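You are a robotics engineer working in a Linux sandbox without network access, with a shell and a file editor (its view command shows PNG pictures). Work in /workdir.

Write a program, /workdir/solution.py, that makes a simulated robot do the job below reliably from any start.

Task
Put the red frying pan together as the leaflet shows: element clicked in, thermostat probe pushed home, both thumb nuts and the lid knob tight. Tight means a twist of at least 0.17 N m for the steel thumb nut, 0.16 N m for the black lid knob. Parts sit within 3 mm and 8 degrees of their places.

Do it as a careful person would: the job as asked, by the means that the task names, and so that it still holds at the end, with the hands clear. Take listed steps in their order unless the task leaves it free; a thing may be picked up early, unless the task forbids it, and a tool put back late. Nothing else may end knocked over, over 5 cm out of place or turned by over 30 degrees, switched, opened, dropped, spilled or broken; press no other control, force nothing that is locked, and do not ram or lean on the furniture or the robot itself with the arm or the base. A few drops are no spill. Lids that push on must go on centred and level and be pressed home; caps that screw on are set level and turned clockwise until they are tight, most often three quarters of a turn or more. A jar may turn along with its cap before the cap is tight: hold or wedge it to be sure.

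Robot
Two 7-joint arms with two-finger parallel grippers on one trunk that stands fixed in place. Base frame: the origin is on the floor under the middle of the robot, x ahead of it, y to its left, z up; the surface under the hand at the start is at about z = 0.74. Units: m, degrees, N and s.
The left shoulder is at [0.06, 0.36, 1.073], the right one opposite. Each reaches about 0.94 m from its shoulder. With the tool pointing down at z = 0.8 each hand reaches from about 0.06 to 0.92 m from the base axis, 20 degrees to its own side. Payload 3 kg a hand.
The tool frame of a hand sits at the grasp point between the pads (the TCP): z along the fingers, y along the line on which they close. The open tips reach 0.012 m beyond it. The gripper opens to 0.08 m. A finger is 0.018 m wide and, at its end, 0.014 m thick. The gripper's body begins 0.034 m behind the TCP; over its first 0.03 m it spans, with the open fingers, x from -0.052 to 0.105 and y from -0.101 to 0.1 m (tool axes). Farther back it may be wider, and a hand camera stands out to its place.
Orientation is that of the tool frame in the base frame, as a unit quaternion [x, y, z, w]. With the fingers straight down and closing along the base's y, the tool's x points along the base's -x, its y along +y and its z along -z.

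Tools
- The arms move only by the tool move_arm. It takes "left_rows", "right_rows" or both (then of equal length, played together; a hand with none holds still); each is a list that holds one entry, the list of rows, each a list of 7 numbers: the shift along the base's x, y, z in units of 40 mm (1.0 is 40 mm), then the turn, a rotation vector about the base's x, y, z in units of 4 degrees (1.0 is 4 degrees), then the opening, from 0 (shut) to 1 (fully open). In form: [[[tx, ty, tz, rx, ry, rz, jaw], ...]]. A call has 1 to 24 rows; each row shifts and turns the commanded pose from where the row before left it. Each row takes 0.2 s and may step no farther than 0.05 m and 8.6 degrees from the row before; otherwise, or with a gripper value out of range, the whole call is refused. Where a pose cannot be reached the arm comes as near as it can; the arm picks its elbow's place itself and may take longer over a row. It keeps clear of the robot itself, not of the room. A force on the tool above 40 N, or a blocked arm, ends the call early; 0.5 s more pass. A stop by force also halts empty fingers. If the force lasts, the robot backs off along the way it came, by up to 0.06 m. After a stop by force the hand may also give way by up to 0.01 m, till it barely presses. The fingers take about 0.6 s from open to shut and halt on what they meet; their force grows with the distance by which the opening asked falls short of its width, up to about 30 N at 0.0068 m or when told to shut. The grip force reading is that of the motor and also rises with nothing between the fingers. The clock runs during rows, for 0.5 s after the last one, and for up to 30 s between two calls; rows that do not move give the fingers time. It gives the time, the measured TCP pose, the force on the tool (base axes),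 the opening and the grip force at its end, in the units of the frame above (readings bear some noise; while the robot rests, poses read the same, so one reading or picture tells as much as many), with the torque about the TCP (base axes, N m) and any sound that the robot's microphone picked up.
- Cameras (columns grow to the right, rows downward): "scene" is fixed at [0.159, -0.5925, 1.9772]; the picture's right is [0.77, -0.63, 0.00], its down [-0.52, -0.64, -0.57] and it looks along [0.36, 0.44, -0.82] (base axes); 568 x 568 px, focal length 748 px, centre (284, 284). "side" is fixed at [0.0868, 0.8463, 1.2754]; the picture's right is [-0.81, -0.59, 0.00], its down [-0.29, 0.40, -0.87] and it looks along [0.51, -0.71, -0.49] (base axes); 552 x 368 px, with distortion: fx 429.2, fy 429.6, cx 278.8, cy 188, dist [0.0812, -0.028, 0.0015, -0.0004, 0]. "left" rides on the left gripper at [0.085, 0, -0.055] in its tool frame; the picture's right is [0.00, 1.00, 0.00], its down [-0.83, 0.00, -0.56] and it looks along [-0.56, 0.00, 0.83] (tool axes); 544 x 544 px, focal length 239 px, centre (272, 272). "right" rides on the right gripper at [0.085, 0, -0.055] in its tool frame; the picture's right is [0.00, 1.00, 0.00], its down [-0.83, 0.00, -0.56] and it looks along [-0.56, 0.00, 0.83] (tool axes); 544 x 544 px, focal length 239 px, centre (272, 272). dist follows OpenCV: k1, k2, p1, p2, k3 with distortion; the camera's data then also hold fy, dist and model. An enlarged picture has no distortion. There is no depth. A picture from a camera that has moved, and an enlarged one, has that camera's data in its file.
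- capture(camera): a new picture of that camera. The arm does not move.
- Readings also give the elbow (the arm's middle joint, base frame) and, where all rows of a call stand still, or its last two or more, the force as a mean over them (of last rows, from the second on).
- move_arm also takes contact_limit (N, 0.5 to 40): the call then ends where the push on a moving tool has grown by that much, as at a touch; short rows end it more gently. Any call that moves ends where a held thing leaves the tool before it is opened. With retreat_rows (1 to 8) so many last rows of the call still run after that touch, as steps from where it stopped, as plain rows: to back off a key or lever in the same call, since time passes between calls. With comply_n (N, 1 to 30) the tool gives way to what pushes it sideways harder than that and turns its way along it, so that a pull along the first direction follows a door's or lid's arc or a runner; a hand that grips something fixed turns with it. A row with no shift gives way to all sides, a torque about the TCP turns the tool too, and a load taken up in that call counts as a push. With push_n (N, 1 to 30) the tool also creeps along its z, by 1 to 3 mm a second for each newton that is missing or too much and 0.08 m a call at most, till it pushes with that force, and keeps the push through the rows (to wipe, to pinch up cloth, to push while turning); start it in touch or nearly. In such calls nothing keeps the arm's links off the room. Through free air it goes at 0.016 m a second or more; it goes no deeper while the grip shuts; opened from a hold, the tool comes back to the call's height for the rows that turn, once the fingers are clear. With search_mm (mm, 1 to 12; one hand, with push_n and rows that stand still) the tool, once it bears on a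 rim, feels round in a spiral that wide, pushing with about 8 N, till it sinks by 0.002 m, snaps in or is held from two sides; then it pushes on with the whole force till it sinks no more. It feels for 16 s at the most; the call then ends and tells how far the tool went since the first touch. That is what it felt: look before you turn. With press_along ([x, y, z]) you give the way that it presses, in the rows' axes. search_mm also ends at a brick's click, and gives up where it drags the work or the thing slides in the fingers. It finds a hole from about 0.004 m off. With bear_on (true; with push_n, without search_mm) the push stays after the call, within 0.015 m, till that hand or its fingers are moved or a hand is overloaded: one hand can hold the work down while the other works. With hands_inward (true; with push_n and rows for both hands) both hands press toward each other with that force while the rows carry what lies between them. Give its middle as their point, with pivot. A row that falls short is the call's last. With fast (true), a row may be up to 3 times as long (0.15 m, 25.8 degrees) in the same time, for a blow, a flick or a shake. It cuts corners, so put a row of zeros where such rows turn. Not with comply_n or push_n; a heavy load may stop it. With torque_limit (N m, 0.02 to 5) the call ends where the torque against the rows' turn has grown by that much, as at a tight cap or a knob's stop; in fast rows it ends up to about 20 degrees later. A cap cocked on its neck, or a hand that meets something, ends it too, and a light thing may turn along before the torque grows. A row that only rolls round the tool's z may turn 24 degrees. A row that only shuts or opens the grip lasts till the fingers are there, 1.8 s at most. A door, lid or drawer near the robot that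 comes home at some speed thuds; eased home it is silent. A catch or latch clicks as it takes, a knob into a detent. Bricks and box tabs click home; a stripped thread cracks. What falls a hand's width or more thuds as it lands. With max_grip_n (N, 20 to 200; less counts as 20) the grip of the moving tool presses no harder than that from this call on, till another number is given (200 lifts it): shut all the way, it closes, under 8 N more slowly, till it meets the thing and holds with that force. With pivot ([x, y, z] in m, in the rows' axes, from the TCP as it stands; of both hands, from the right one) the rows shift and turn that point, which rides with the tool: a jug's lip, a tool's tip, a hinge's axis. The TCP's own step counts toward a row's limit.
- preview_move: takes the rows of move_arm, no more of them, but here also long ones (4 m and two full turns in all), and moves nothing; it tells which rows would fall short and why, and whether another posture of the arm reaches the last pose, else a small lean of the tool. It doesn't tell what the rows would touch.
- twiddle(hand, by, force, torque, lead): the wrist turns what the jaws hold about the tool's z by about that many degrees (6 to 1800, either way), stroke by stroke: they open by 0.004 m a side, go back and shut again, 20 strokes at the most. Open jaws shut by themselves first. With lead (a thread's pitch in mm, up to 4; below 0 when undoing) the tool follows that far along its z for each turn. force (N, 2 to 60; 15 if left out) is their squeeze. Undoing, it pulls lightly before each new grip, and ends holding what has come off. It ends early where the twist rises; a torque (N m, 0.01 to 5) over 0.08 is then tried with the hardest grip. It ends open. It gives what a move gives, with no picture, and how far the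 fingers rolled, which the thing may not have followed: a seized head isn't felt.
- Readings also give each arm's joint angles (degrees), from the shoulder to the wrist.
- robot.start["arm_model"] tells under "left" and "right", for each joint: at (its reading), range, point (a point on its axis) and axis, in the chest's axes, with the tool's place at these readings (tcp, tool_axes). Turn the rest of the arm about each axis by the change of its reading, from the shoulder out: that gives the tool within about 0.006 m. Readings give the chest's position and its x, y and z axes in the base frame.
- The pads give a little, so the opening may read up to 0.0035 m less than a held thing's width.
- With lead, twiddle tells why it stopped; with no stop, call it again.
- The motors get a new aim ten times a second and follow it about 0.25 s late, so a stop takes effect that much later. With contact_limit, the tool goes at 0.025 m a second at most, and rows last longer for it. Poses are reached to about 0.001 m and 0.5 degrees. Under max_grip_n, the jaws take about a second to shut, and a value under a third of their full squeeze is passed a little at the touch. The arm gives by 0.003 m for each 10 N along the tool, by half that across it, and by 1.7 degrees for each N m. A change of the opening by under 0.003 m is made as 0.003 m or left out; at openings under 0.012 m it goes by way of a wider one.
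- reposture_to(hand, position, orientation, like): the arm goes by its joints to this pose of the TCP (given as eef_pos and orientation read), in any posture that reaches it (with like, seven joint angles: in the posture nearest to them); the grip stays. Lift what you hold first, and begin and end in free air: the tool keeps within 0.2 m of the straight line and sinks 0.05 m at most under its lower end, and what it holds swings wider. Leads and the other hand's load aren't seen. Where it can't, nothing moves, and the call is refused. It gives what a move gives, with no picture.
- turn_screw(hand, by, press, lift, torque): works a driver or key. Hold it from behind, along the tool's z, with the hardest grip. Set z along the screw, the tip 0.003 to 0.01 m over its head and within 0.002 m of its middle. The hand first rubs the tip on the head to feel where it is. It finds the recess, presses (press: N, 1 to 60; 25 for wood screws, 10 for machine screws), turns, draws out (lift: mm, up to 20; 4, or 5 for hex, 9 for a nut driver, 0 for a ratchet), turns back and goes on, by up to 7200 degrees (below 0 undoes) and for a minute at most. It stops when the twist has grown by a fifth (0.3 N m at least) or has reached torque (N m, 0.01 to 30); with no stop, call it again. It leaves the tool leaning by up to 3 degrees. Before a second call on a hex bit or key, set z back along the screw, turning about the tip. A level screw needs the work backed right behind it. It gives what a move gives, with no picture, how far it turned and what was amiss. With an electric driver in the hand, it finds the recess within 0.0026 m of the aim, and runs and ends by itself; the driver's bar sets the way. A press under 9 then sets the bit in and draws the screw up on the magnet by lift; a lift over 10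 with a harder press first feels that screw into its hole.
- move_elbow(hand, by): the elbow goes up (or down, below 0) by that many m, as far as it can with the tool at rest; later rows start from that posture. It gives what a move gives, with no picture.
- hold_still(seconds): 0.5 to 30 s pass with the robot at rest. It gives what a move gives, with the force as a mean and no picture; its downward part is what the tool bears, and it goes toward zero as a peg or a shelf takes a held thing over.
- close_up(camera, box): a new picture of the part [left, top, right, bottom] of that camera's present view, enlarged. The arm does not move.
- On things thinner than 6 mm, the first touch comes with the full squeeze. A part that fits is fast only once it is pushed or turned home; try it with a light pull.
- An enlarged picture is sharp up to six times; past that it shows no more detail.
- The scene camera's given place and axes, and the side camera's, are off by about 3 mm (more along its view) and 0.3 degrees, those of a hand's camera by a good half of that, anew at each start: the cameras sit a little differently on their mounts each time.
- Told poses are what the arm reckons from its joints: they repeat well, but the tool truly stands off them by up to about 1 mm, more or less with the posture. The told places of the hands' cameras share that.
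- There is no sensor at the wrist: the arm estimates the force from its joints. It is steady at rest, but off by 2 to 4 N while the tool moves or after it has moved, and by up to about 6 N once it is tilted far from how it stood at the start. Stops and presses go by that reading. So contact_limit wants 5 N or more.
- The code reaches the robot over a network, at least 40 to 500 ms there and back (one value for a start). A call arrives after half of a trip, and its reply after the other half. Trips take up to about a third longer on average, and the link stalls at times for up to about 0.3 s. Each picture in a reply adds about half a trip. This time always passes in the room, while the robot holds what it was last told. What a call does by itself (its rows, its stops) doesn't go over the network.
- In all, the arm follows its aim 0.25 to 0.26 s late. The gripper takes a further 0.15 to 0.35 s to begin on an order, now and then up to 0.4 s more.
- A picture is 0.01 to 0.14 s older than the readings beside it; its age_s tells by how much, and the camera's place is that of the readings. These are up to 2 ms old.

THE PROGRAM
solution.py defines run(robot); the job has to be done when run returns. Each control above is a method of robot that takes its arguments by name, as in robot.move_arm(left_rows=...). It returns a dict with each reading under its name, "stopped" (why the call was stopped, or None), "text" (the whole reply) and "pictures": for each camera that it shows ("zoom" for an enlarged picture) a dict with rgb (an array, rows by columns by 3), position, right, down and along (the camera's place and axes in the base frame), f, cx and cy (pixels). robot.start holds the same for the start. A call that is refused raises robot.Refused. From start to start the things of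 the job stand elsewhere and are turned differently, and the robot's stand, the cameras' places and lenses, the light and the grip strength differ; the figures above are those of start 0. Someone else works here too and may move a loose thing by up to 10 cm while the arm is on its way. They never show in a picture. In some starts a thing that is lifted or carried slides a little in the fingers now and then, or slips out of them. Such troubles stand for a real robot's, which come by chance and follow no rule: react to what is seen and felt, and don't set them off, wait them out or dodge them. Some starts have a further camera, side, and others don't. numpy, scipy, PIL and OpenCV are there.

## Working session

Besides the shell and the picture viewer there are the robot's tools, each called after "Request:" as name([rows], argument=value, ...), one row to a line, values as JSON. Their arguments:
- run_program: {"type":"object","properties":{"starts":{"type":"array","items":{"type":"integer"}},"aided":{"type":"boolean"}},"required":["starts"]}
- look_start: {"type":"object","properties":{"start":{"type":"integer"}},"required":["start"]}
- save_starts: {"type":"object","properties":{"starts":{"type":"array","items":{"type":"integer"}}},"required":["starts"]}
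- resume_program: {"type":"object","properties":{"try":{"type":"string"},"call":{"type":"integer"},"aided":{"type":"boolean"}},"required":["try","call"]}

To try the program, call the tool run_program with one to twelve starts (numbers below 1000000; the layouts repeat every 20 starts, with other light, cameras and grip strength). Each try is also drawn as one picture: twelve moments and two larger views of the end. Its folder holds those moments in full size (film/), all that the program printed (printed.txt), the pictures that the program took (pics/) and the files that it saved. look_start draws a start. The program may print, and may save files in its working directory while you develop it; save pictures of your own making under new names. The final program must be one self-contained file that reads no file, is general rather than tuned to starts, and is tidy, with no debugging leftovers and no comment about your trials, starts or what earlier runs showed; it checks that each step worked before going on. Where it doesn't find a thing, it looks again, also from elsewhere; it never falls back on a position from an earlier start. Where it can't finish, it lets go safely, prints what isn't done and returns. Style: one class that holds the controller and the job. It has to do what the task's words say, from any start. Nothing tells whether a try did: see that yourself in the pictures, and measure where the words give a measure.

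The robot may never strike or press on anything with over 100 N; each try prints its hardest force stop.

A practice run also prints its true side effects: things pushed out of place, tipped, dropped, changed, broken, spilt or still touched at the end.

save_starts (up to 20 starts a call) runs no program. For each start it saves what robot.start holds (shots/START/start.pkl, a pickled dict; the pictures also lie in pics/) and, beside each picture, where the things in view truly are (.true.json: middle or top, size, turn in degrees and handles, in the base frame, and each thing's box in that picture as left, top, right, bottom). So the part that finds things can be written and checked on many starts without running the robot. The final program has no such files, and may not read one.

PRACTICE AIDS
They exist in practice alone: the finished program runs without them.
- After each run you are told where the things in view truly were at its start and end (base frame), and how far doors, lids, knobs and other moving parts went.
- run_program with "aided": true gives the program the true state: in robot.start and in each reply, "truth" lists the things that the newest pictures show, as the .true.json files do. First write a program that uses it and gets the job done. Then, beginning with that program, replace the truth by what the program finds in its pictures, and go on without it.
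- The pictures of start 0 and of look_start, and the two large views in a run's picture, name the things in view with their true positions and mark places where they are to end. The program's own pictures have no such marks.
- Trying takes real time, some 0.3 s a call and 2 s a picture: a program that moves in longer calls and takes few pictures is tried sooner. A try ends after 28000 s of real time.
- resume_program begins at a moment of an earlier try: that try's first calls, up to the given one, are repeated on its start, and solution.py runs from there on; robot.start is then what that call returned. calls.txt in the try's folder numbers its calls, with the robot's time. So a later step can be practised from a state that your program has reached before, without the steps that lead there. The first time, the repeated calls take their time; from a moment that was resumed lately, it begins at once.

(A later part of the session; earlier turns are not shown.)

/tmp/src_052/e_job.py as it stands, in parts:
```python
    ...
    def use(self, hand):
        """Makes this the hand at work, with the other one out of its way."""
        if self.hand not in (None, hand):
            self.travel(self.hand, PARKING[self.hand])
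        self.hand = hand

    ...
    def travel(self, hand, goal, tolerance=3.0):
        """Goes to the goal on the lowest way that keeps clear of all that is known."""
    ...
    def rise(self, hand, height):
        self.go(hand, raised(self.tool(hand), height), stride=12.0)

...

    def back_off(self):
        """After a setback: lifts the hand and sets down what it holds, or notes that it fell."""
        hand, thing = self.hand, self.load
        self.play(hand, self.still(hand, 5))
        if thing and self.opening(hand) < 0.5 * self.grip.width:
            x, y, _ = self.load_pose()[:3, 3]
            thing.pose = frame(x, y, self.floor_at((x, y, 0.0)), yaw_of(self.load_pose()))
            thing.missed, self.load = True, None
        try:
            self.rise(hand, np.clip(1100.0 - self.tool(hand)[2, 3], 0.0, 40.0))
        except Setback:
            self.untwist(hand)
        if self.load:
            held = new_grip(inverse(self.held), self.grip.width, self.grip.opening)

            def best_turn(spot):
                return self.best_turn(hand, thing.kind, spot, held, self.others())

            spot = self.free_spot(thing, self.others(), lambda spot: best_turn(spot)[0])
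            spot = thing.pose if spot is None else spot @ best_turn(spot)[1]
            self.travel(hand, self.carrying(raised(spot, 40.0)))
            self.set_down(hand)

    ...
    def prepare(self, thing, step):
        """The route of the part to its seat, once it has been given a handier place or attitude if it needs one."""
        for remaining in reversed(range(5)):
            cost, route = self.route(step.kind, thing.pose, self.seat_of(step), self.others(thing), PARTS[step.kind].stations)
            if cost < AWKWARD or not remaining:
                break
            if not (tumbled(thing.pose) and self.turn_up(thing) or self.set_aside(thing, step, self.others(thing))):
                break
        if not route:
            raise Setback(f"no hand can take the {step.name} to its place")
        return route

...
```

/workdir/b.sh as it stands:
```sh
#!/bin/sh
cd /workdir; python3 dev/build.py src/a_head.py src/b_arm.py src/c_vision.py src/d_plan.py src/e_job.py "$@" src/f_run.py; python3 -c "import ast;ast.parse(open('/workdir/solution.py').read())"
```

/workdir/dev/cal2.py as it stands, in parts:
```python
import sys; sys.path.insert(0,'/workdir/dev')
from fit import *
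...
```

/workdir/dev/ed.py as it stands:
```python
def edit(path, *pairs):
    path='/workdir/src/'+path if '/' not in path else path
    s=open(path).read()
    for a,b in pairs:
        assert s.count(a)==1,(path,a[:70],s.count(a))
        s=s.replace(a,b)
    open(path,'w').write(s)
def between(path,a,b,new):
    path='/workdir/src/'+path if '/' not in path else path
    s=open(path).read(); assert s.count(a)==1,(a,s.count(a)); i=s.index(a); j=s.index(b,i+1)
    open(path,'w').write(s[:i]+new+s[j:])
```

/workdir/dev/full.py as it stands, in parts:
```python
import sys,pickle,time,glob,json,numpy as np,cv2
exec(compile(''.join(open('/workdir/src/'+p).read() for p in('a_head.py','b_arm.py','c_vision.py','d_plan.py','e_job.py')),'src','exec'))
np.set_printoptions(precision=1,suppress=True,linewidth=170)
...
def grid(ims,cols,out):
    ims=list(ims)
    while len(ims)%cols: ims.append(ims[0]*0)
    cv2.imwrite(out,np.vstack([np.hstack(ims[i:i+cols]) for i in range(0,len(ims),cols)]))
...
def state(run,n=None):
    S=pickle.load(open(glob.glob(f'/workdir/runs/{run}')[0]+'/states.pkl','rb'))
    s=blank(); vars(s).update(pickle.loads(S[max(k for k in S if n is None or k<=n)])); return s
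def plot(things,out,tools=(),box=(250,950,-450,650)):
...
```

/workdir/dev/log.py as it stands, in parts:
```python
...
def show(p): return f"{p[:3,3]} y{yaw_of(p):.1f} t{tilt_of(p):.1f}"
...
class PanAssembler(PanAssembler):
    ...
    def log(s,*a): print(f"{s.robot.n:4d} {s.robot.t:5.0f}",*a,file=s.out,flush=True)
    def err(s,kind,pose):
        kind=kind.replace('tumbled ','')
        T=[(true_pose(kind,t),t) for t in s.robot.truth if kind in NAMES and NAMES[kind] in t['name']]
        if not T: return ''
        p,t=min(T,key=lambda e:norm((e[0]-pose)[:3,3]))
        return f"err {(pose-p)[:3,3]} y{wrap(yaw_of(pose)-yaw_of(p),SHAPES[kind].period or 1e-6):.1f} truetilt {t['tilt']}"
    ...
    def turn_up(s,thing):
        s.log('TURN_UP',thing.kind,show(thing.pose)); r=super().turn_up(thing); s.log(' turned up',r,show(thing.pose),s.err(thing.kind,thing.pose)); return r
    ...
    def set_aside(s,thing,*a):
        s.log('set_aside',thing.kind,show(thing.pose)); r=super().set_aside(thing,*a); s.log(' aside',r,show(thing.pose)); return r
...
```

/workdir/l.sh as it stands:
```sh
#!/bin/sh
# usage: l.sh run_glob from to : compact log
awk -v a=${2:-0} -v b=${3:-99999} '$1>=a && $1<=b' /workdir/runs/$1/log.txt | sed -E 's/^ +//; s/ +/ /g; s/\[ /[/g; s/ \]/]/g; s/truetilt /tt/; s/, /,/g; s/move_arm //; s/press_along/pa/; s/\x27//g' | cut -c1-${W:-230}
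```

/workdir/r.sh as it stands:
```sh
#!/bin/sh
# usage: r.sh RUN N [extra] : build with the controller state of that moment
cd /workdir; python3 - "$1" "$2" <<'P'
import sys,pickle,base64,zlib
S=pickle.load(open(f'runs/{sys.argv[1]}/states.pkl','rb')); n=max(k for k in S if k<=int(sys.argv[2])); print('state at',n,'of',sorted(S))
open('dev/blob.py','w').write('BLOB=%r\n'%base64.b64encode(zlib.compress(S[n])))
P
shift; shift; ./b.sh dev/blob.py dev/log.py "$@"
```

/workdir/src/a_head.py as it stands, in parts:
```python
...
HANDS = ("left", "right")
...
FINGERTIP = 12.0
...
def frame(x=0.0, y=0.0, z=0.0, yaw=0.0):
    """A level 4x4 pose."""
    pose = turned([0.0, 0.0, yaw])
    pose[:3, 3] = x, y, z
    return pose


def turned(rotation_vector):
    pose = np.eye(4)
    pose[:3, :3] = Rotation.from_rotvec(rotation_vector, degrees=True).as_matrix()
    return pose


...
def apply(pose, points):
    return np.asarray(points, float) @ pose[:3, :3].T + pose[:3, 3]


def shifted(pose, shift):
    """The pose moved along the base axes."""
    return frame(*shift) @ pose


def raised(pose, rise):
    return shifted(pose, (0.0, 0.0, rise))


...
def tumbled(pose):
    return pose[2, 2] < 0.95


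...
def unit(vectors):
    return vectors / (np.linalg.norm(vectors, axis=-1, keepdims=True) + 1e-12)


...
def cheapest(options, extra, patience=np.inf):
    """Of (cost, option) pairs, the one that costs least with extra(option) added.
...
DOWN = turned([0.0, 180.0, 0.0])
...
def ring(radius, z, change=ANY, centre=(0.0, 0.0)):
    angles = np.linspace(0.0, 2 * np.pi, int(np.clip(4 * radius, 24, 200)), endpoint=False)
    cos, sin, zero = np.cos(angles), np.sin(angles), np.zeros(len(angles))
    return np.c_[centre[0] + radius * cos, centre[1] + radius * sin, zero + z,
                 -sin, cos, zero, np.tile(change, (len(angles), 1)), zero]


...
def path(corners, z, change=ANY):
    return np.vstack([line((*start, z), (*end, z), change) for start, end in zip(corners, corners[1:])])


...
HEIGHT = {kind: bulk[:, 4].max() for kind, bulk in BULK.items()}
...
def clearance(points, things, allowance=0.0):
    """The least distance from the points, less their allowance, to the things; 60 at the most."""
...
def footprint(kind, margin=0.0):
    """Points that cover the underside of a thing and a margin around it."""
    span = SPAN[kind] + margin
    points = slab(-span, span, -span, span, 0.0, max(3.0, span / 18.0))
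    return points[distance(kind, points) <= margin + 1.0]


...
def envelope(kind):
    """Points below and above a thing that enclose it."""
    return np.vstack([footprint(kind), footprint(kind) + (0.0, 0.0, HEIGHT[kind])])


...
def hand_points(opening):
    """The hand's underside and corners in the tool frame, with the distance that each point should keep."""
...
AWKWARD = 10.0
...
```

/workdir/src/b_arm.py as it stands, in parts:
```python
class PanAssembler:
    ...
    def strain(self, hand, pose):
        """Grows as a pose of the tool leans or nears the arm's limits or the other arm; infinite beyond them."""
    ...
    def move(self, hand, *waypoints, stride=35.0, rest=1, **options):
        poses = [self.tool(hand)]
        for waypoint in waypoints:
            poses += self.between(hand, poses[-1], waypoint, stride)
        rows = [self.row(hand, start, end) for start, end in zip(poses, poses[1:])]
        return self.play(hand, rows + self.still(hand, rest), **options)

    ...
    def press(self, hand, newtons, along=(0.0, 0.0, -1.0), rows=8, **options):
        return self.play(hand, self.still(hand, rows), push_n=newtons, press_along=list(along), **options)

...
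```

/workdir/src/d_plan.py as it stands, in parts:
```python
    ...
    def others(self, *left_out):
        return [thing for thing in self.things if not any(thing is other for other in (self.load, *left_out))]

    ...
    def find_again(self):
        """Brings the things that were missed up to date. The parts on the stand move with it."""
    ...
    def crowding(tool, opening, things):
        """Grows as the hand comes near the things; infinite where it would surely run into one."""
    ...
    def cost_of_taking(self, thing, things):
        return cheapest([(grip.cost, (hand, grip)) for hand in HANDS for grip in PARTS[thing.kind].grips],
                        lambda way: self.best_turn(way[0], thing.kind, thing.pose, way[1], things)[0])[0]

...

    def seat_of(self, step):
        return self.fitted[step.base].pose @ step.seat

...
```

```bash
cd /workdir; cat > /tmp/e.py <<'E'
import sys; sys.path.insert(0,'/workdir/dev')
from ed import *
edit('d_plan.py',('''    def seat_of(self, step):''','''    def nudging(self, thing):
        """The hand, the pose in which its shut fingertips stand on the part, and a shift that draws it into the open."""
        things, half = self.others(thing), np.array([0.0, 0.0, HEIGHT[thing.kind] / 2])
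        top, base = apply(thing.pose, half) + half, apply(thing.pose, footprint(thing.kind) + half / 2)

        def tightness(shift):
            rubbing = max(0.0, *(-clearance(base + share * shift, things) for share in (0.3, 0.6, 1.0)))
            return 0.3 * rubbing + 0.1 * (60.0 - clearance(top + shift + ring(50.0, 10.0)[:, :3], things))

        def hindrance(option):
            _, tool, shift = option
            return max(self.crowding(pose, 0.0, things) for pose in (tool, shifted(tool, shift)))

        tools = [(abs(lean) / 25.0, frame(*top, yaw) @ turned([0.0, lean, 0.0]) @ DOWN
                  @ frame(-8.0 * np.sign(lean), 0.0, -FINGERTIP))
                 for yaw, lean in product(range(0, 360, 20), (0, 20, 35, 45, 55, -20, -35, -45))]
        stances = [(cost + self.strain(hand, tool), hand, tool) for cost, tool in tools for hand in HANDS]
        ways = sorted(((tightness(shift), shift) for shift in ring(45.0, 0.0)[::12, :3]), key=lambda way: way[0])[:5]
        return cheapest([(tight + cost, (hand, tool, shift)) for tight, shift in ways for cost, hand, tool in stances],
                        hindrance)[1]

    def seat_of(self, step):'''))
edit('e_job.py',('''    def back_off(self):''','''    def nudge(self, thing):
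        """Draws a part that no grip can get at into the open, under the shut fingertips."""
        choice = self.cost_of_taking(thing, self.others(thing)) > AWKWARD and self.nudging(thing)
        if not choice:
            return False
        hand, tool, shift = choice
        self.use(hand)
        self.jaw[hand] = 0.0
        self.travel(hand, raised(tool, 30.0))
        self.move(hand, raised(tool, -10.0), stride=3.0, contact_limit=6.0)
        thing.pose, thing.missed = shifted(thing.pose, shift), True
        self.move(hand, shifted(self.tool(hand), shift), stride=4.0, push_n=6.0, press_along=[0.0, 0.0, -1.0])
        self.rise(hand, 50.0)
        self.find_again()
        return True

    def back_off(self):'''),
('''            if not (tumbled(thing.pose) and self.turn_up(thing) or self.set_aside(thing, step, self.others(thing))):
                break
''','''            if not (tumbled(thing.pose) and self.turn_up(thing) or self.set_aside(thing, step, self.others(thing))
                    or self.nudge(thing)):
                break
'''),('for remaining in reversed(range(5)):','for remaining in reversed(range(6)):'))
E
python3 /tmp/e.py; cat >> dev/log.py <<'E'
    def nudge(s,thing):
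        s.log('NUDGE',thing.kind,show(thing.pose)); r=super().nudge(thing); s.log(' nudged',r,show(thing.pose),s.err(thing.kind,thing.pose)); return r
E
cat > /tmp/v5.py <<'E'
import sys; sys.path.insert(0,'/workdir/dev')
from full import *
ims=[]
for run,n in [('052_start114',39),('052_start114',151),('052_start120',41),('052_start119',220),('052_start112',460),('052_start121',241)]:
    s=state(run,n); t=s.subject; p=t.pose[:3,3]; t0=time.time(); c=s.nudging(t)
    print(run,n,t.kind,c and (c[0],show(c[1]),c[2]),time.time()-t0)
    if c:
        tips=apply(c[1],hand_points(0)[0]); print('  lowest',tips[tips[:,2]<tips[:,2].min()+.1].mean(0),'part',p)
    ims.append(plot(s.things,None,tools=[(c[1],0)] if c else [],box=(p[0]-200,p[0]+200,p[1]-200,p[1]+200))[:400,:400].copy())
    if c: cv2.arrowedLine(ims[-1],(200,200),(int(200-c[2][1]),int(200-c[2][0])),(0,0,255),2)
grid(ims,3,'/workdir/pics/t.png')
E
python3 /tmp/v5.py
```

```text
052_start114 39 element ('left', '[427.1 353.  776.4] yaw -40.0 tilt 180.0', array([-44. ,  -9.4,   0. ])) 0.13552522659301758
  lowest [427.1 353.  764.4] part [427.1 353.7 742.4]
052_start114 151 nut ('left', '[450.7 126.6 759.2] yaw -120.0 tilt 145.0', array([ 13.9, -42.8,   0. ])) 1.6767101287841797
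  lowest [450.4 126.1 744.2] part [457.4 138.1 740. ]
052_start120 41 nut ('right', '[712.7 -33.8 760.1] yaw -60.0 tilt 145.0', array([-36.4, -26.5,   0. ])) 1.2321336269378662
  lowest [712.9 -34.3 745.1] part [706.  -22.2 740.9]
052_start119 220 element ('left', '[559.7 140.9 800.3] yaw -60.0 tilt 180.0', array([-22.5,  39. ,   0. ])) 0.04395890235900879
  lowest [559.7 140.9 788.3] part [554.7 133.3 771.1]
052_start112 460 element ('right', '[320.9  94.3 783.9] yaw 100.0 tilt 180.0', array([13.9, 42.8,  0. ])) 0.21698427200317383
  lowest [320.9  94.3 771.9] part [323.5  96.1 771.5]
052_start121 241 probe ('left', '[538.9 -23.8 784.3] yaw -80.0 tilt 160.0', array([ 30.1, -33.4,   0. ])) 0.22678685188293457
  lowest [539.6 -28.1 769.9] part [537.2 -12.5 775.7]
```

View /workdir/pics/t.png

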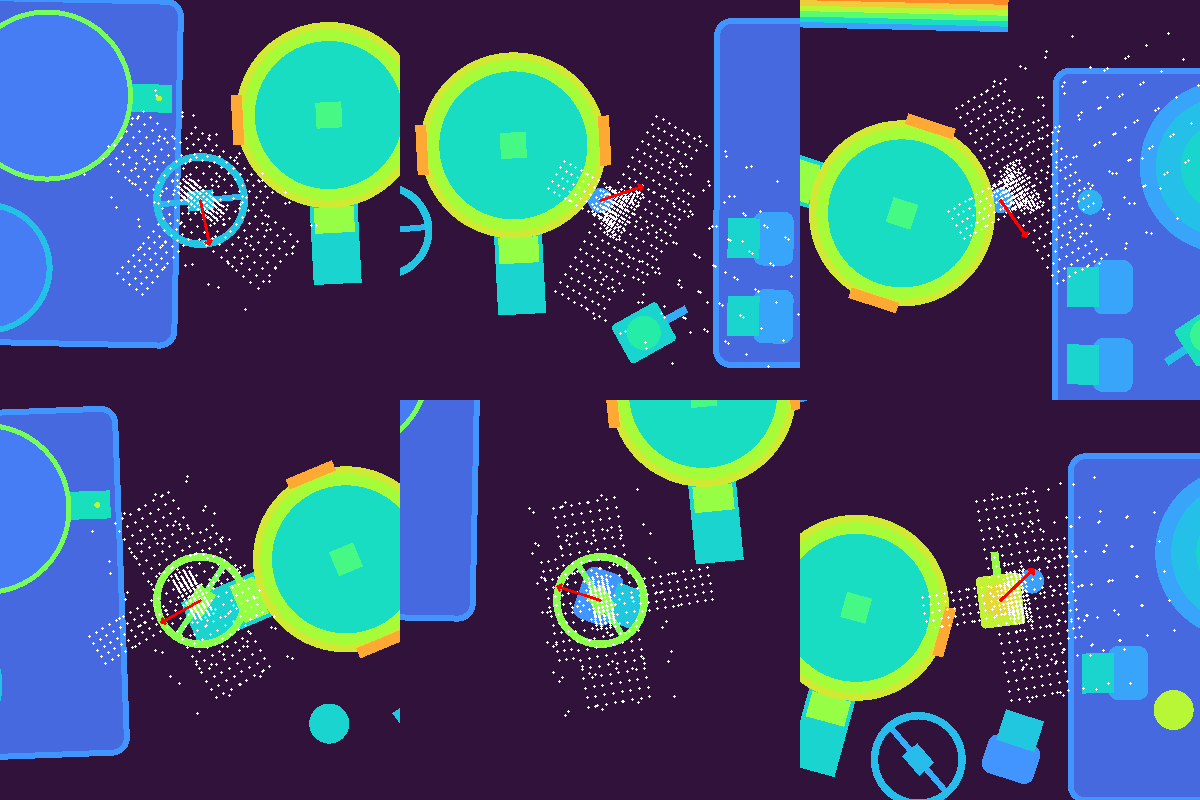

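```bash
cd /workdir; cat > /tmp/e.py <<'E'
import sys; sys.path.insert(0,'/workdir/dev')
from ed import *
edit('d_plan.py',('frame(-8.0 * np.sign(lean), 0.0, -FINGERTIP)','frame(9.0 * np.sign(lean), 0.0, -FINGERTIP)'),
('apply(thing.pose, footprint(thing.kind) + half / 2)','apply(raised(thing.pose, 4.0), envelope(thing.kind))'))
E
python3 /tmp/e.py; python3 /tmp/v5.py; ./r.sh 052_start114 151 dev/e5.py
```

```text
052_start114 39 element ('left', '[427.1 353.  776.4] yaw -40.0 tilt 180.0', array([-36.4,  26.5,   0. ])) 0.16447973251342773
  lowest [427.1 353.  764.4] part [427.1 353.7 742.4]
052_start114 151 nut None 2.841911792755127
052_start120 41 nut None 1.889582633972168
052_start119 220 element ('left', '[559.7 140.9 800.3] yaw -60.0 tilt 180.0', array([-22.5,  39. ,   0. ])) 0.05620121955871582
  lowest [559.7 140.9 788.3] part [554.7 133.3 771.1]
052_start112 460 element ('right', '[320.9  94.3 783.9] yaw 100.0 tilt 180.0', array([30.1, 33.4,  0. ])) 0.12527155876159668
  lowest [320.9  94.3 771.9] part [323.5  96.1 771.5]
052_start121 241 probe ('left', '[536.1  -8.1 790.1] yaw -80.0 tilt 160.0', array([-44. ,  -9.4,   0. ])) 0.2752377986907959
  lowest [536.9 -12.3 775.7] part [537.2 -12.5 775.7]
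state at 151 of [0, 5, 18, 39, 41, 43, 45, 47, 49, 76, 117, 129, 151, 153, 155, 157, 159, 161]
```

```bash
cd /workdir; cat > /tmp/e.py <<'E'
import sys; sys.path.insert(0,'/workdir/dev')
from ed import *
edit('d_plan.py',('''        return cheapest([(tight + cost, (hand, tool, shift)) for tight, shift in ways for cost, hand, tool in stances],
                        hindrance)[1]''','''        return cheapest([(tight + cost, (hand, shifted(tool, 7.0 * unit(shift)), shift))
                         for tight, shift in ways for cost, hand, tool in stances], hindrance)[1]'''))
E
python3 /tmp/e.py; python3 /tmp/v5.py; ./r.sh 052_start114 151 dev/e5.py
```

```text
052_start114 39 element ('left', '[421.5 357.1 776.4] yaw -40.0 tilt 180.0', array([-36.4,  26.5,   0. ])) 0.07093930244445801
  lowest [421.5 357.1 764.4] part [427.1 353.7 742.4]
052_start114 151 nut ('left', '[454.1 132.6 769. ] yaw -120.0 tilt 145.0', array([-22.5, -39. ,   0. ])) 1.5749082565307617
  lowest [453.9 132.1 754. ] part [457.4 138.1 740. ]
052_start120 41 nut ('right', '[705.6 -31.2 769.7] yaw -80.0 tilt 135.0', array([ -4.7, -44.8,   0. ])) 1.6095399856567383
  lowest [705.2 -29.2 754.9] part [706.  -22.2 740.9]
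052_start119 220 element ('left', '[556.2 146.9 800.3] yaw -60.0 tilt 180.0', array([-22.5,  39. ,   0. ])) 0.07473444938659668
  lowest [556.2 146.9 788.3] part [554.7 133.3 771.1]
052_start112 460 element ('right', '[325.6  99.5 783.9] yaw 80.0 tilt 180.0', array([30.1, 33.4,  0. ])) 0.1148369312286377
  lowest [325.6  99.5 771.9] part [323.5  96.1 771.5]
052_start121 241 probe ('left', '[529.3  -9.5 790.1] yaw -80.0 tilt 160.0', array([-44. ,  -9.4,   0. ])) 0.29857945442199707
  lowest [530.  -13.8 775.7] part [537.2 -12.5 775.7]
state at 151 of [0, 5, 18, 39, 41, 43, 45, 47, 49, 76, 117, 129, 151, 153, 155, 157, 159, 161]
```

Request:
resume_program(try="052_start114", call=151, aided=true)

```text
start 114: the program crashed; ended at 389 s after 0 calls; force stops 0; side effects: none; picture: runs/054_start114/film.png
truly, at the start (base frame, m): frying pan stand middle [0.474, 0.224, 0.783], turned -87.0 degrees; reflector dish middle [0.359, 0.568, 0.752], turned -91.0 degrees; red pan middle [0.532, 0.508, 0.772], turned -91.0 degrees; side handle middle [0.421, -0.024, 0.755], turned -90.0 degrees; side handle middle [0.343, -0.024, 0.755], turned -90.0 degrees; round glass lid middle [0.54, -0.148, 0.77], turned -90.0 degrees; grey thermostat probe middle [0.376, -0.125, 0.761], turned -90.0 degrees; heating element middle [0.365, 0.434, 0.755], turned -91.0 degrees; steel thumb nut middle [0.676, -0.089, 0.747], turned 86.0 degrees; steel thumb nut middle [0.421, 0.062, 0.747], turned 14.0 degrees; black lid knob middle [0.368, -0.194, 0.759], turned -128.0 degrees; white enamel tray middle [0.456, 0.51, 0.746], turned -91.0 degrees; cream enamel tray middle [0.465, -0.11, 0.746], turned -90.0 degrees; frying pan leaflet middle [0.803, 0.196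, 0.873], turned -94.0 degrees
truly, at the end (base frame, m): frying pan stand middle [0.474, 0.224, 0.783], turned -87.0 degrees; reflector dish middle [0.359, 0.568, 0.752], turned -91.0 degrees; red pan middle [0.532, 0.508, 0.772], turned -91.0 degrees; side handle middle [0.421, -0.024, 0.755], turned -90.0 degrees; side handle middle [0.343, -0.025, 0.755], turned -90.0 degrees; round glass lid middle [0.54, -0.148, 0.77], turned -90.0 degrees; grey thermostat probe middle [0.331, 0.085, 0.757], turned -151.0 degrees; heating element middle [0.426, 0.353, 0.754], turned -85.0 degrees; steel thumb nut middle [0.676, -0.089, 0.747], turned 86.0 degrees; steel thumb nut middle [0.457, 0.138, 0.747], turned -53.0 degrees; black lid knob middle [0.368, -0.194, 0.759], turned -128.0 degrees; frying pan leaflet middle [0.803, 0.196, 0.873], turned -94.0 degrees; cream enamel tray middle [0.465, -0.11, 0.746], turned -90.0 degrees; white enamel tray middle [0.456, 0.51, 0.746], turned -91.0 degrees
Traceback (most recent call last):
  File "solution.py", line 2164, in run
    PanAssembler(robot).work()
    ~~~~~~~~~~~~~~~~~~~~~~~~^^
  File "solution.py", line 2145, in work
    s.rng = np.random.default_rng(int(abs(s.reading['right_eef_pos'][1]) * 1e6) + int(s.robot.start['pictures']['left']['rgb'].sum() % 9973))
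                                                                                      ~~~~~~~~~~~~~~~~~~~~~~~~~^^^^^^^^
KeyError: 'left'
```

```bash
cd /workdir; sed -i "s/ + int(s.robot.start\['pictures'\]\['left'\]\['rgb'\].sum() % 9973))/ + int(sum(p['rgb'].sum() for p in s.robot.start['pictures'].values()) % 9973))/" dev/e5.py; grep -n "s.rng = " dev/e5.py; ./r.sh 052_start114 151 dev/e5.py
```

```text
24:        s.rng = np.random.default_rng(int(abs(s.reading['right_eef_pos'][1]) * 1e6) + int(sum(p['rgb'].sum() for p in s.robot.start['pictures'].values()) % 9973))
state at 151 of [0, 5, 18, 39, 41, 43, 45, 47, 49, 76, 117, 129, 151, 153, 155, 157, 159, 161]
```

Request:
resume_program(try="052_start114", call=151, aided=true)

```text
start 114: the program crashed; ended at 683 s after 87 calls; force stops 0; side effects: none; picture: runs/055_start114/film.png
truly, at the start (base frame, m): frying pan stand middle [0.474, 0.224, 0.783], turned -87.0 degrees; reflector dish middle [0.359, 0.568, 0.752], turned -91.0 degrees; red pan middle [0.532, 0.508, 0.772], turned -91.0 degrees; side handle middle [0.421, -0.024, 0.755], turned -90.0 degrees; side handle middle [0.343, -0.024, 0.755], turned -90.0 degrees; round glass lid middle [0.54, -0.148, 0.77], turned -90.0 degrees; grey thermostat probe middle [0.376, -0.125, 0.761], turned -90.0 degrees; heating element middle [0.365, 0.434, 0.755], turned -91.0 degrees; steel thumb nut middle [0.676, -0.089, 0.747], turned 86.0 degrees; steel thumb nut middle [0.421, 0.062, 0.747], turned 14.0 degrees; black lid knob middle [0.368, -0.194, 0.759], turned -128.0 degrees; white enamel tray middle [0.456, 0.51, 0.746], turned -91.0 degrees; cream enamel tray middle [0.465, -0.11, 0.746], turned -90.0 degrees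; frying pan leaflet middle [0.803, 0.196, 0.873], turned -94.0 degrees
truly, at the end (base frame, m): frying pan stand middle [0.474, 0.224, 0.783], turned -87.0 degrees; reflector dish middle [0.359, 0.568, 0.752], turned -91.0 degrees; red pan middle [0.532, 0.508, 0.772], turned -91.0 degrees; side handle middle [0.421, -0.024, 0.755], turned -90.0 degrees; side handle middle [0.343, -0.025, 0.755], turned -90.0 degrees; round glass lid middle [0.54, -0.148, 0.77], turned -90.0 degrees; grey thermostat probe middle [0.331, 0.085, 0.757], turned -151.0 degrees; heating element middle [0.426, 0.353, 0.754], turned -85.0 degrees; steel thumb nut middle [0.676, -0.089, 0.747], turned 86.0 degrees; steel thumb nut middle [0.46, 0.143, 0.747], turned -53.0 degrees; black lid knob middle [0.368, -0.194, 0.759], turned -128.0 degrees; frying pan leaflet middle [0.803, 0.196, 0.873], turned -94.0 degrees; cream enamel tray middle [0.465, -0.11, 0.746], turned -90.0 degrees; white enamel tray middle [0.456, 0.51, 0.746], turned -91.0 degrees
Trying again: the pictures don't show the nut where it was expected
Trying again: no hand can take the first nut to its place
Trying again: no hand can take the first nut to its place
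Trying again: no hand can take the first nut to its place
Traceback (most recent call last):
  File "solution.py", line 2164, in run
    PanAssembler(robot).work()
    ~~~~~~~~~~~~~~~~~~~~~~~~^^
  File "solution.py", line 2149, in work
    s.persist(s.recover, [x for x in STEPS if x.kind == s.subject.kind][0], tries=5); s.log('END'); return
    ~~~~~~~~~^^^^^^^^^^^^^^^^^^^^^^^^^^^^^^^^^^^^^^^^^^^^^^^^^^^^^^^^^^^^^^^^^^^^^^^
  File "solution.py", line 2100, in persist
    return super().persist(logged,*a,**k)
           ~~~~~~~~~~~~~~~^^^^^^^^^^^^^^^
  File "solution.py", line 1661, in persist
    return action(*arguments)
  File "solution.py", line 2098, in logged
    try: return action(*a)
                ~~~~~~^^^^
  File "solution.py", line 2141, in recover
    route = s.prepare(thing, step); s.fetch(thing, route)
  File "solution.py", line 1768, in prepare
    raise Setback(f"no hand can take the {step.name} to its place")
<run_path>.Setback: no hand can take the first nut to its place
```

```bash
cd /workdir; W=190 ./l.sh 055_start114; ./r.sh 052_start119 220 dev/e5.py
```

```text
0 0 == recover first nut real 0
0 0 set_aside nut [457.4 138.1 740.] y128.5 t0.4
0 0 aside False [457.4 138.1 740.] y128.5 t0.4
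0 0 NUDGE nut [457.4 138.1 740.] y128.5 t0.4
2 400 twisted left [453.1 133.1 799.1] y-119.8 t145.0 [-14. 35. 53. 135. -77. 65. -23.] [30. 23. 0. 141. 0. 24. -90.]
3 403 > l {contact_limit: 6.0} [453.7 132.6 769.2] y-119.8 t145.0 F [-0.6,1.7,2.2] T [-0.46,0.12,-0.22] w 0.0 STOP:w 13 (left hand): the force on the tool changed by as much as was asked; th
4 406 > l {push_n: 6.0,pa: [0.0,0.0,-1.0]} [431.7 94.9 761.7] y-119.8 t145.0 F [-0.2,2.3,1.3] T [-0.34,0.0,-0.14] w 0.0 
5 408 LOCATE nut [434.9 99.2 740.] y128.5 t0.4
6 414 twisted left [465.1 98.8 965.7] y-0.1 t179.6 [-72. 10. 104. 138. -14. 45. 43.] [33. -3. 0. 139. 0. 43. 33.]
7 414 find nut 1 [[458.6 139.7 740.] y-0.0 t0.0 err [0.6 -0.3 0.] y-0.0 tt0]
8 417 twisted left [465.5 98.7 1039.7] y-0.1 t179.6 [-80. 21. 116. 133. -23. 58. 50.] [33. -9. 0. 134. 0. 55. 33.]
9 421 > reposture_to l {position: [0.46549999999999914,0.09870000000000055,1.0797],orientation: [0.0010029914655443329,0.9999994970039335,-6.1415514392549e-20,6.123230915774152e-17],like: [3
13 427 M nut [11,13] sup 0.80 [459.1 139.7 740.6] y-0.0 t1.0 d[0.5 -0. 0.6] err [1.1 -0.3 0.6] y-0.0 tt0
13 427 nudged True [459.1 139.7 740.6] y-0.0 t1.0 err [1.1 -0.3 0.6] y-0.0 tt0
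13 427 set_aside nut [459.1 139.7 740.6] y-0.0 t1.0
13 427 aside False [459.1 139.7 740.6] y-0.0 t1.0
13 427 NUDGE nut [459.1 139.7 740.6] y-0.0 t1.0
16 442 > l {contact_limit: 6.0} [455.4 133.9 769.5] y-119.7 t145.1 F [-0.8,1.7,0.7] T [-0.33,-0.09,-0.2] w 0.0 STOP:w 13 (left hand): the force on the tool changed by as much as was asked; t
17 446 > l {push_n: 6.0,pa: [0.0,0.0,-1.0]} [432.5 95.6 758.4] y-119.9 t145.2 F [-0.2,0.8,0.9] T [-0.42,-0.01,-0.09] w 0.0 
18 448 LOCATE nut [436.6 100.8 740.6] y-0.0 t1.0
20 454 find nut 1 []
20 454 find nut 1 []
20 454 find nut 1 []
24 460 M nut [22,24] sup 0.11 [566.8 37.3 741.8] y0.0 t1.7 d[0.4 -3.5 1.8] err [106.8 -105.7 1.8] y0.0 tt0
24 460 attitude nut ([568.6 41.2 778.3] y-67.9 t84.3,err [108.6 -101.8 38.3] y-0.0 tt0) 0.38 8
28 474 M nut [26,28] sup 0.00 [368.4 170.8 740.] y-0.0 t0.0 d[0. 0. 0.] err [-91.6 27.8 0.] y0.0 tt0
28 474 attitude nut ([373.9 193.5 773.7] y-110.5 t82.1,err [-86.1 50.5 33.7] y-0.0 tt0) 0.54 11
32 492 M nut [30,32] sup 0.21 [516. 223.7 768.7] y-0.0 t3.6 d[3.6 4.9 -3.3] err [56. 80.7 28.7] y-0.0 tt0
32 492 attitude nut ([500.6 225.4 783.2] y3.2 t74.6,err [40.6 82.4 43.2] y0.0 tt0) 0.65 9
32 492 nudged True [500.6 225.4 783.2] y3.2 t74.6 err [40.6 82.4 43.2] y0.0 tt0
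32 492 TURN_UP nut [500.6 225.4 783.2] y3.2 t74.6
36 517 M nut [36] sup 0.27 [506.9 225.2 786.1] y-176.9 t0.0 d[6.4 -0.2 2.9] err [46.9 82.2 46.1] y-0.0 tt0
36 517 MT tumbled nut [36] sup 0.45 [493. 225.4 785.7] y-177.1 t94.7 d[-7.6 -0. 2.5] err [33. 82.4 45.7] y0.0 tt0
36 517 SETBACK the pictures dont show the nut where it was expected
36 517 BACK_OFF
38 522 LOCATE nut [500.6 225.4 783.2] y-176.9 t74.6
42 534 find nut 1 []
42 534 find nut 1 []
42 534 find nut 1 []
42 534 find nut 1 []
46 540 M nut [44,46] sup 0.10 [568.7 360.8 738.6] y0.0 t0.1 d[-1.5 6.9 -1.4] err [108.7 217.8 -1.4] y0.0 tt0
46 540 attitude nut ([553. 357.7 752.] y-61.5 t83.1,err [93. 214.7 12.] y-0.0 tt0) 0.29 9
50 555 M nut [48,50] sup 0.13 [449. 352.9 750.8] y-0.0 t1.3 d[0.8 -3. 10.8] err [-11. 209.9 10.8] y-0.0 tt0
50 555 attitude nut ([419.2 351.3 759.7] y8.4 t81.1,err [-40.8 208.3 19.7] y-0.0 tt0) 0.43 8
54 569 M nut [52,54] sup 0.27 [430.7 317.3 741.3] y0.0 t0.9 d[-1.6 7.4 1.3] err [-29.3 174.3 1.3] y-0.0 tt0
54 569 attitude nut ([414.2 315.7 752.1] y90.6 t86.8,err [-45.8 172.7 12.1] y0.0 tt0) 0.44 9
58 584 M nut [56,58] sup 0.24 [510.9 230.6 770.3] y-0.0 t1.8 d[-1.3 -5.3 -1.7] err [50.9 87.6 30.3] y0.0 tt0
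58 584 attitude nut ([500.9 225.2 783.6] y4.3 t77.5,err [40.9 82.2 43.6] y0.0 tt0) 0.6 8
62 598 M nut [60,62] sup 0.24 [509.5 227.5 772.8] y-176.9 t1.4 d[8.9 2.1 -10.4] err [49.5 84.5 32.8] y-0.0 tt0
62 598 attitude nut ([500.7 225.7 784.3] y1.2 t80.5,err [40.7 82.7 44.3] y0.0 tt0) 0.57 8
75 633 find nut 1 [[460.2 142.2 740.] y0.0 t0.0 err [0.2 -0.8 0.] y-0.0 tt0]
81 648 M nut [79,81] sup 0.74 [461.4 142.7 739.9] y0.0 t2.6 d[1.2 0.5 -0.1] err [1.4 -0.3 -0.1] y0.0 tt0
81 648 attitude nut ([461.1 142.3 740.] y128.6 t0.1,err [1.1 -0.7 -0.] y-0.0 tt0) 0.9 5
81 648 == recover first nut real 285
81 648 set_aside nut [461.1 142.3 740.] y128.6 t0.1
81 648 aside False [461.1 142.3 740.] y128.6 t0.1
81 648 NUDGE nut [461.1 142.3 740.] y128.6 t0.1
81 648 nudged False [461.1 142.3 740.] y128.6 t0.1 err [1.1 -0.7 -0.] y-0.0 tt0
81 648 SETBACK no hand can take the first nut to its place
81 648 BACK_OFF
83 664 == recover first nut real 300
83 664 set_aside nut [461.1 142.3 740.] y128.6 t0.1
83 664 aside False [461.1 142.3 740.] y128.6 t0.1
83 664 NUDGE nut [461.1 142.3 740.] y128.6 t0.1
83 664 nudged False [461.1 142.3 740.] y128.6 t0.1 err [1.1 -0.7 -0.] y-0.0 tt0
83 664 SETBACK no hand can take the first nut to its place
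83 664 BACK_OFF
85 674 == recover first nut real 311
85 674 set_aside nut [461.1 142.3 740.] y128.6 t0.1
85 674 aside False [461.1 142.3 740.] y128.6 t0.1
85 674 NUDGE nut [461.1 142.3 740.] y128.6 t0.1
85 674 nudged False [461.1 142.3 740.] y128.6 t0.1 err [1.1 -0.7 -0.] y-0.0 tt0
85 674 SETBACK no hand can take the first nut to its place
85 674 BACK_OFF
87 683 == recover first nut real 323
87 683 set_aside nut [461.1 142.3 740.] y128.6 t0.1
87 683 aside False [461.1 142.3 740.] y128.6 t0.1
87 683 NUDGE nut [461.1 142.3 740.] y128.6 t0.1
87 683 nudged False [461.1 142.3 740.] y128.6 t0.1 err [1.1 -0.7 -0.] y-0.0 tt0
87 683 SETBACK no hand can take the first nut to its place
state at 220 of [0, 5, 18, 39, 59, 95, 115, 132, 155, 192, 220, 222, 224, 226, 228]
```

Request:
resume_program(try="052_start119", call=220, aided=true)

```text
start 119: the program ran to its end; ended at 738 s after 52 calls; force stops 0; side effects: none; picture: runs/056_start119/film.png
truly, at the start (base frame, m): frying pan stand middle [0.581, 0.024, 0.783], turned -157.0 degrees; reflector dish middle [0.469, 0.398, 0.752], turned -88.0 degrees; red pan middle [0.645, 0.35, 0.772], turned -88.0 degrees; side handle middle [0.521, -0.224, 0.755], turned -90.0 degrees; side handle middle [0.443, -0.224, 0.755], turned -90.0 degrees; round glass lid middle [0.64, -0.348, 0.77], turned -90.0 degrees; grey thermostat probe middle [0.476, -0.325, 0.761], turned -90.0 degrees; heating element middle [0.483, 0.266, 0.755], turned -88.0 degrees; steel thumb nut middle [0.744, -0.163, 0.747], turned -171.0 degrees; steel thumb nut middle [0.631, -0.197, 0.751], turned 178.0 degrees; black lid knob middle [0.438, -0.416, 0.759], turned -47.0 degrees; cream enamel tray middle [0.565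, -0.31, 0.746], turned -90.0 degrees; white enamel tray middle [0.569, 0.346, 0.746], turned -88.0 degrees; frying pan leaflet middle [0.893, 0.069, 0.873], turned -93.0 degrees
truly, at the end (base frame, m): frying pan stand middle [0.581, 0.025, 0.783], turned -158.0 degrees; reflector dish middle [0.469, 0.398, 0.752], turned -88.0 degrees; red pan middle [0.645, 0.35, 0.772], turned -88.0 degrees; side handle middle [0.52, -0.225, 0.755], turned -88.0 degrees; side handle middle [0.448, -0.097, 0.751], turned -54.0 degrees; round glass lid middle [0.64, -0.348, 0.77], turned -90.0 degrees; grey thermostat probe middle [0.476, -0.325, 0.761], turned -90.0 degrees; heating element middle [0.457, 0.092, 0.752], turned 164.0 degrees; steel thumb nut middle [0.699, -0.216, 0.751], turned 148.0 degrees; steel thumb nut middle [0.631, -0.197, 0.751], turned 178.0 degrees; black lid knob middle [0.432, 0.005, 0.755], turned 158.0 degrees; white enamel tray middle [0.569, 0.346, 0.746], turned -88.0 degrees; cream enamel tray middle [0.565, -0.31, 0.746], turned -90.0 degrees; frying pan leaflet middle [0.893, 0.069, 0.873], turned -93.0 degrees
```

```bash
cd /workdir; W=190 ./l.sh 056_start119
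```

```text
0 0 == recover element real 0
0 0 TURN_UP element [554.7 133.3 771.1] y146.4 t55.8
0 0 turned up False [554.7 133.3 771.1] y146.4 t55.8 err [-4.3 -8.7 41.1] y-0.6 tt56
0 0 set_aside element [554.7 133.3 771.1] y146.4 t55.8
0 0 aside False [554.7 133.3 771.1] y146.4 t55.8
0 0 NUDGE element [554.7 133.3 771.1] y146.4 t55.8
2 528 > l {contact_limit: 6.0} [556. 146.8 805.] y-59.8 t179.8 F [1.4,-0.2,-1.5] T [0.08,0.23,0.14] w 0.0 STOP:w 11 (left hand): the force on the tool changed by as much as was asked; the 
3 531 > l {push_n: 6.0,pa: [0.0,0.0,-1.0]} [533.3 185.9 797.1] y-59.9 t179.8 F [0.3,0.6,-1.5] T [-0.06,0.2,0.15] w 0.0 
4 533 LOCATE element [532.2 172.2 771.1] y146.4 t55.8
6 537 find element 1 []
10 543 M element [8,10] sup 0.08 [541.5 164.8 737.4] y-1.7 t0.7 d[4.1 1.5 -2.6] err [-15.5 27.8 7.4] y21.3 tt56
10 543 attitude element ([553.8 126.9 771.1] y-23.1 t55.7,err [-3.2 -10.1 41.1] y-0.1 tt56) 0.82 41
10 543 nudged True [553.8 126.9 771.1] y-23.1 t55.7 err [-3.2 -10.1 41.1] y-0.1 tt56
10 543 TURN_UP element [553.8 126.9 771.1] y-23.1 t55.7
10 543 turned up False [553.8 126.9 771.1] y-23.1 t55.7 err [-3.2 -10.1 41.1] y-0.1 tt56
10 543 set_aside element [553.8 126.9 771.1] y-23.1 t55.7
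10 543 aside False [553.8 126.9 771.1] y-23.1 t55.7
10 543 NUDGE element [553.8 126.9 771.1] y-23.1 t55.7
12 579 > l {contact_limit: 6.0} [554.9 140.8 804.8] y-59.9 t179.9 F [-0.6,-0.9,-0.6] T [0.14,0.05,0.17] w 0.0 STOP:w 11 (left hand): the force on the tool changed by as much as was asked; th
13 583 > l {push_n: 6.0,pa: [0.0,0.0,-1.0]} [532.6 179.3 805.] y-60.0 t179.5 F [2.3,-1.7,7.2] T [0.13,0.17,0.11] w 0.0 
15 586 LOCATE element [531.3 165.9 771.1] y-23.1 t55.7
16 590 twisted left [566.5 248. 995.7] y-0.2 t179.7 [-54. 1. 66. 130. -1. 49. 13.] [12. 0. 0. 130. 0. 49. 12.]
17 590 find element 1 []
21 597 M element [19,21] sup 0.08 [523.3 170.8 738.8] y1.2 t1.2 d[2.8 6.8 -1.2] err [-22.7 25.8 8.8] y24.2 tt56
21 597 attitude element ([543.1 135.6 771.2] y156.5 t55.8,err [-2.9 -9.4 41.2] y-0.5 tt56) 0.76 43
21 597 nudged True [543.1 135.6 771.2] y156.5 t55.8 err [-2.9 -9.4 41.2] y-0.5 tt56
21 597 TURN_UP element [543.1 135.6 771.2] y156.5 t55.8
21 597 turned up False [543.1 135.6 771.2] y156.5 t55.8 err [-2.9 -9.4 41.2] y-0.5 tt56
21 597 set_aside element [543.1 135.6 771.2] y156.5 t55.8
21 597 aside False [543.1 135.6 771.2] y156.5 t55.8
21 597 NUDGE element [543.1 135.6 771.2] y156.5 t55.8
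23 633 > l {contact_limit: 6.0} [540.6 147.6 805.3] y-59.9 t179.7 F [0.3,-0.5,-0.6] T [0.11,0.02,0.19] w 0.0 STOP:w 11 (left hand): the force on the tool changed by as much as was asked; the
24 636 > l {push_n: 6.0,pa: [0.0,0.0,-1.0]} [504.8 174.9 792.9] y-59.9 t179.7 F [0.9,1.4,0.3] T [-0.26,0.07,0.21] w 0.0 
25 638 LOCATE element [506.7 162.1 771.2] y156.5 t55.8
26 642 twisted left [542.5 244.3 995.1] y0.1 t179.5 [-90. 12. 105. 134. -15. 51. 24.] [13. -3. 0. 134. 0. 49. 14.]
27 642 find element 1 []
28 646 twisted left [542.1 244.4 1040.2] y0.1 t179.6 [-96. 18. 112. 130. -20. 59. 28.] [13. -7. 0. 131. 0. 56. 14.]
29 650 > reposture_to l {position: [0.542099999999999,0.24440000000000026,1.0802],orientation: [-0.000993994550875647,0.9999995059872944,6.08646122549886e-20,6.123230970781372e-17],like: [13
33 655 M element [31,33] sup 0.08 [490.4 169.6 736.4] y-1.9 t1.0 d[-7.5 1.4 -3.6] err [-28.6 15.6 4.4] y14.1 tt27
33 655 attitude element ([523.9 151.7 755.3] y163.8 t26.6,err [4.9 -2.3 23.3] y-0.2 tt27) 0.91 37
33 655 nudged True [523.9 151.7 755.3] y163.8 t26.6 err [4.9 -2.3 23.3] y-0.2 tt27
33 655 fetch element right grip [0. 0. 25.3] y-0.0 t166.0 w 19.5
37 698 M element [37] sup 0.40 [518.9 153.9 754.9] y-16.0 t0.0 d[-5. 2.2 -0.4] err [-0.1 -0.1 22.9] y0.0 tt27
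37 698 MT tumbled element [37] sup 0.89 [523. 152.6 754.9] y-16.2 t26.5 d[-1. 0.9 -0.4] err [4. -1.4 22.9] y-0.2 tt27
39 703 M element [37,39] sup 0.27 [518.5 153.4 754.] y-15.5 t0.0 d[-4.4 0.8 -0.9] err [-0.5 -0.6 22.] y0.5 tt27
39 703 MT tumbled element [37,39] sup 0.89 [523. 152.1 755.] y-16.1 t26.6 d[0. -0.5 0.1] err [4. -1.9 23.] y-0.1 tt27
45 719 M element [45] sup 0.85 [521.7 151.3 788.6] y-16.5 t26.7 d[-0.8 0.1 0.2] err [4.7 -1.7 23.6] y-0.5 tt27
45 719 held off [-1.4 -0.3 -1.2] [-0.4 -0.1 0.1] w 19.5
45 719 RECOVERED element err [4.5 -1.5 23.1] y-0.4 tt27 held tilt 27
45 719 BACK_OFF
50 735 > r {contact_limit: 6.0} [455.7 93.1 767.] y164.2 t166.0 F [0.2,-3.6,1.9] T [0.38,-0.09,0.0] w 19.5 STOP:w 16 (right hand): the force on the tool changed by as much as was asked; the 
50 735 let_go [457.1 92.7 740.5] y164.3 t0.1
52 738 END
```

```bash
cd /workdir; cat > /tmp/e.py <<'E'
import sys; sys.path.insert(0,'/workdir/dev')
from ed import *
edit('d_plan.py',('''        return cheapest([(tight + cost, (hand, shifted(tool, 7.0 * unit(shift)), shift))
                         for tight, shift in ways for cost, hand, tool in stances], hindrance)[1]''',
'''        return cheapest([(tight + cost + ahead, (hand, shifted(tool, ahead * unit(shift)), shift))
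                         for (tight, shift), (cost, hand, tool), ahead in product(ways, stances, (0.0, 5.0))], hindrance)[1]'''))
edit('e_job.py',('''        self.move(hand, shifted(self.tool(hand), shift), stride=4.0, push_n=6.0, press_along=[0.0, 0.0, -1.0])
''','''        self.press(hand, 8.0)
        self.move(hand, shifted(self.tool(hand), shift), stride=3.0, push_n=8.0, press_along=[0.0, 0.0, -1.0])
'''),('''        thing.pose, thing.missed = shifted(thing.pose, shift), True
''','''        thing.pose, thing.missed = shifted(thing.pose, shift / 2), True
'''))
E
python3 /tmp/e.py; python3 /tmp/v5.py | grep -A1 nut; sed -i "s/tries=5); s.log('END'); return/tries=2); s.log('END'); return/" dev/e5.py; ./r.sh 052_start114 151 dev/e5.py
```

```text
052_start114 151 nut ('left', '[455.1 134.3 769. ] yaw -120.0 tilt 145.0', array([-22.5, -39. ,   0. ])) 5.875739097595215
  lowest [454.9 133.9 754. ] part [457.4 138.1 740. ]
052_start120 41 nut None 5.663641929626465
052_start119 220 element ('left', '[559.7 140.9 800.3] yaw -60.0 tilt 180.0', array([-22.5,  39. ,   0. ])) 0.1340346336364746
state at 151 of [0, 5, 18, 39, 41, 43, 45, 47, 49, 76, 117, 129, 151, 153, 155, 157, 159, 161]
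```

Request:
resume_program(try="052_start114", call=151, aided=true)

```text
start 114: the program ran to its end; ended at 456 s after 29 calls; force stops 0; side effects: none; picture: runs/057_start114/film.png
truly, at the start (base frame, m): frying pan stand middle [0.474, 0.224, 0.783], turned -87.0 degrees; reflector dish middle [0.359, 0.568, 0.752], turned -91.0 degrees; red pan middle [0.532, 0.508, 0.772], turned -91.0 degrees; side handle middle [0.421, -0.024, 0.755], turned -90.0 degrees; side handle middle [0.343, -0.024, 0.755], turned -90.0 degrees; round glass lid middle [0.54, -0.148, 0.77], turned -90.0 degrees; grey thermostat probe middle [0.376, -0.125, 0.761], turned -90.0 degrees; heating element middle [0.365, 0.434, 0.755], turned -91.0 degrees; steel thumb nut middle [0.676, -0.089, 0.747], turned 86.0 degrees; steel thumb nut middle [0.421, 0.062, 0.747], turned 14.0 degrees; black lid knob middle [0.368, -0.194, 0.759], turned -128.0 degrees; white enamel tray middle [0.456, 0.51, 0.746], turned -91.0 degrees; cream enamel tray middle [0.465, -0.11, 0.746], turned -90.0 degrees; frying pan leaflet middle [0.803, 0.196, 0.873], turned -94.0 degrees
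truly, at the end (base frame, m): frying pan stand middle [0.474, 0.224, 0.783], turned -87.0 degrees; reflector dish middle [0.359, 0.568, 0.752], turned -91.0 degrees; red pan middle [0.532, 0.508, 0.772], turned -91.0 degrees; side handle middle [0.421, -0.024, 0.755], turned -90.0 degrees; side handle middle [0.343, -0.025, 0.755], turned -90.0 degrees; round glass lid middle [0.54, -0.148, 0.77], turned -90.0 degrees; grey thermostat probe middle [0.331, 0.085, 0.757], turned -151.0 degrees; heating element middle [0.426, 0.353, 0.754], turned -85.0 degrees; steel thumb nut middle [0.676, -0.089, 0.747], turned 86.0 degrees; steel thumb nut middle [0.435, 0.094, 0.747], turned -53.0 degrees; black lid knob middle [0.368, -0.194, 0.759], turned -128.0 degrees; cream enamel tray middle [0.465, -0.11, 0.746], turned -90.0 degrees; frying pan leaflet middle [0.803, 0.196, 0.873], turned -94.0 degrees; white enamel tray middle [0.456, 0.51, 0.746], turned -91.0 degrees
```

```bash
cd /workdir; W=150 ./l.sh 057_start114 | head -40
```

```text
0 0 == recover first nut real 0
0 0 set_aside nut [457.4 138.1 740.] y128.5 t0.4
0 0 aside False [457.4 138.1 740.] y128.5 t0.4
0 0 NUDGE nut [457.4 138.1 740.] y128.5 t0.4
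2 404 twisted left [454.4 135.5 799.1] y-119.7 t145.0 [-14. 34. 52. 135. -77. 64. -23.] [30. 23. 0. 142. 0. 23. -90.]
3 408 > l {contact_limit: 6.0} [456. 133.7 769.1] y-120.2 t145.3 F [0.0,1.4,2.1] T [-0.38,0.06,-0.2] w 0.0 STOP:w 13 (left hand): the force on the too
4 410 > l {push_n: 8.0,pa: [0.0,0.0,-1.0]} [455.9 133.4 769.1] y-120.2 t145.3 F [-1.8,2.7,9.0] T [-0.36,0.1,-0.2] w 0.0 
5 414 > l {push_n: 8.0,pa: [0.0,0.0,-1.0]} [434.8 95.3 769.1] y-120.0 t145.1 F [1.2,3.8,7.7] T [-0.4,0.06,-0.25] w 0.0 
6 416 LOCATE nut [446.2 118.7 740.] y128.5 t0.4
7 422 twisted left [475.8 49.1 965.] y0.0 t179.7 [-33. 10. 70. 131. -12. 46. 45.] [37. 3. 0. 131. 0. 45. 37.]
8 422 find nut 1 [[435.8 100.3 740.] y-0.0 t0.0 err [0.8 0.3 0.] y-0.0 tt0]
12 427 M nut [10,12] sup 1.00 [435.8 100.5 740.1] y-0.0 t0.1 d[0.1 0.3 0.1] err [0.8 0.5 0.1] y-0.0 tt0
12 427 nudged True [435.8 100.5 740.1] y-0.0 t0.1 err [0.8 0.5 0.1] y-0.0 tt0
12 427 fetch nut left grip [0. 0. 23.1] y-0.0 t166.0 w 23.7
13 433 twisted left [415.7 28.8 846.1] y-104.7 t179.7 [-28. 37. 66. 136. -55. 42. -24.] [43. 14. 0. 140. 0. 27. -62.]
14 433 M nut [14] sup 1.00 [435.7 100.5 739.2] y-105.0 t0.0 d[-0.1 -0.1 -0.8] err [0.7 0.5 -0.8] y-0.0 tt0
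16 435 M nut [14,16] sup 1.00 [435.5 100.3 739.7] y-105.0 t0.0 d[-0.2 -0.2 0.5] err [0.5 0.3 -0.3] y0.0 tt0
23 444 M nut [23] sup 0.98 [435.8 100.4 775.1] y-105.1 t0.5 d[-0.7 0. 0.5] err [0.8 0.4 0.1] y0.0 tt0
23 444 held off [-0.4 0.1 1.1] [0.1 0.4 -0.4] w 23.5
23 444 RECOVERED nut err [0.1 0.2 0.3] y-0.0 tt0 held tilt 1
23 444 BACK_OFF
25 448 twisted left [435.2 100.4 836.9] y-104.6 t166.0 [-28. 31. 63. 137. -57. 50. -25.] [35. 13. 0. 142. 0. 31. -70.]
27 454 > l {contact_limit: 6.0} [434.6 93. 762.2] y-104.5 t166.2 F [-1.0,0.9,1.9] T [-0.33,-0.06,-0.09] w 23.5 STOP:w 15 (left hand): the force on the
27 454 let_go [434.9 93.3 740.1] y-104.9 t0.5
29 456 END
```

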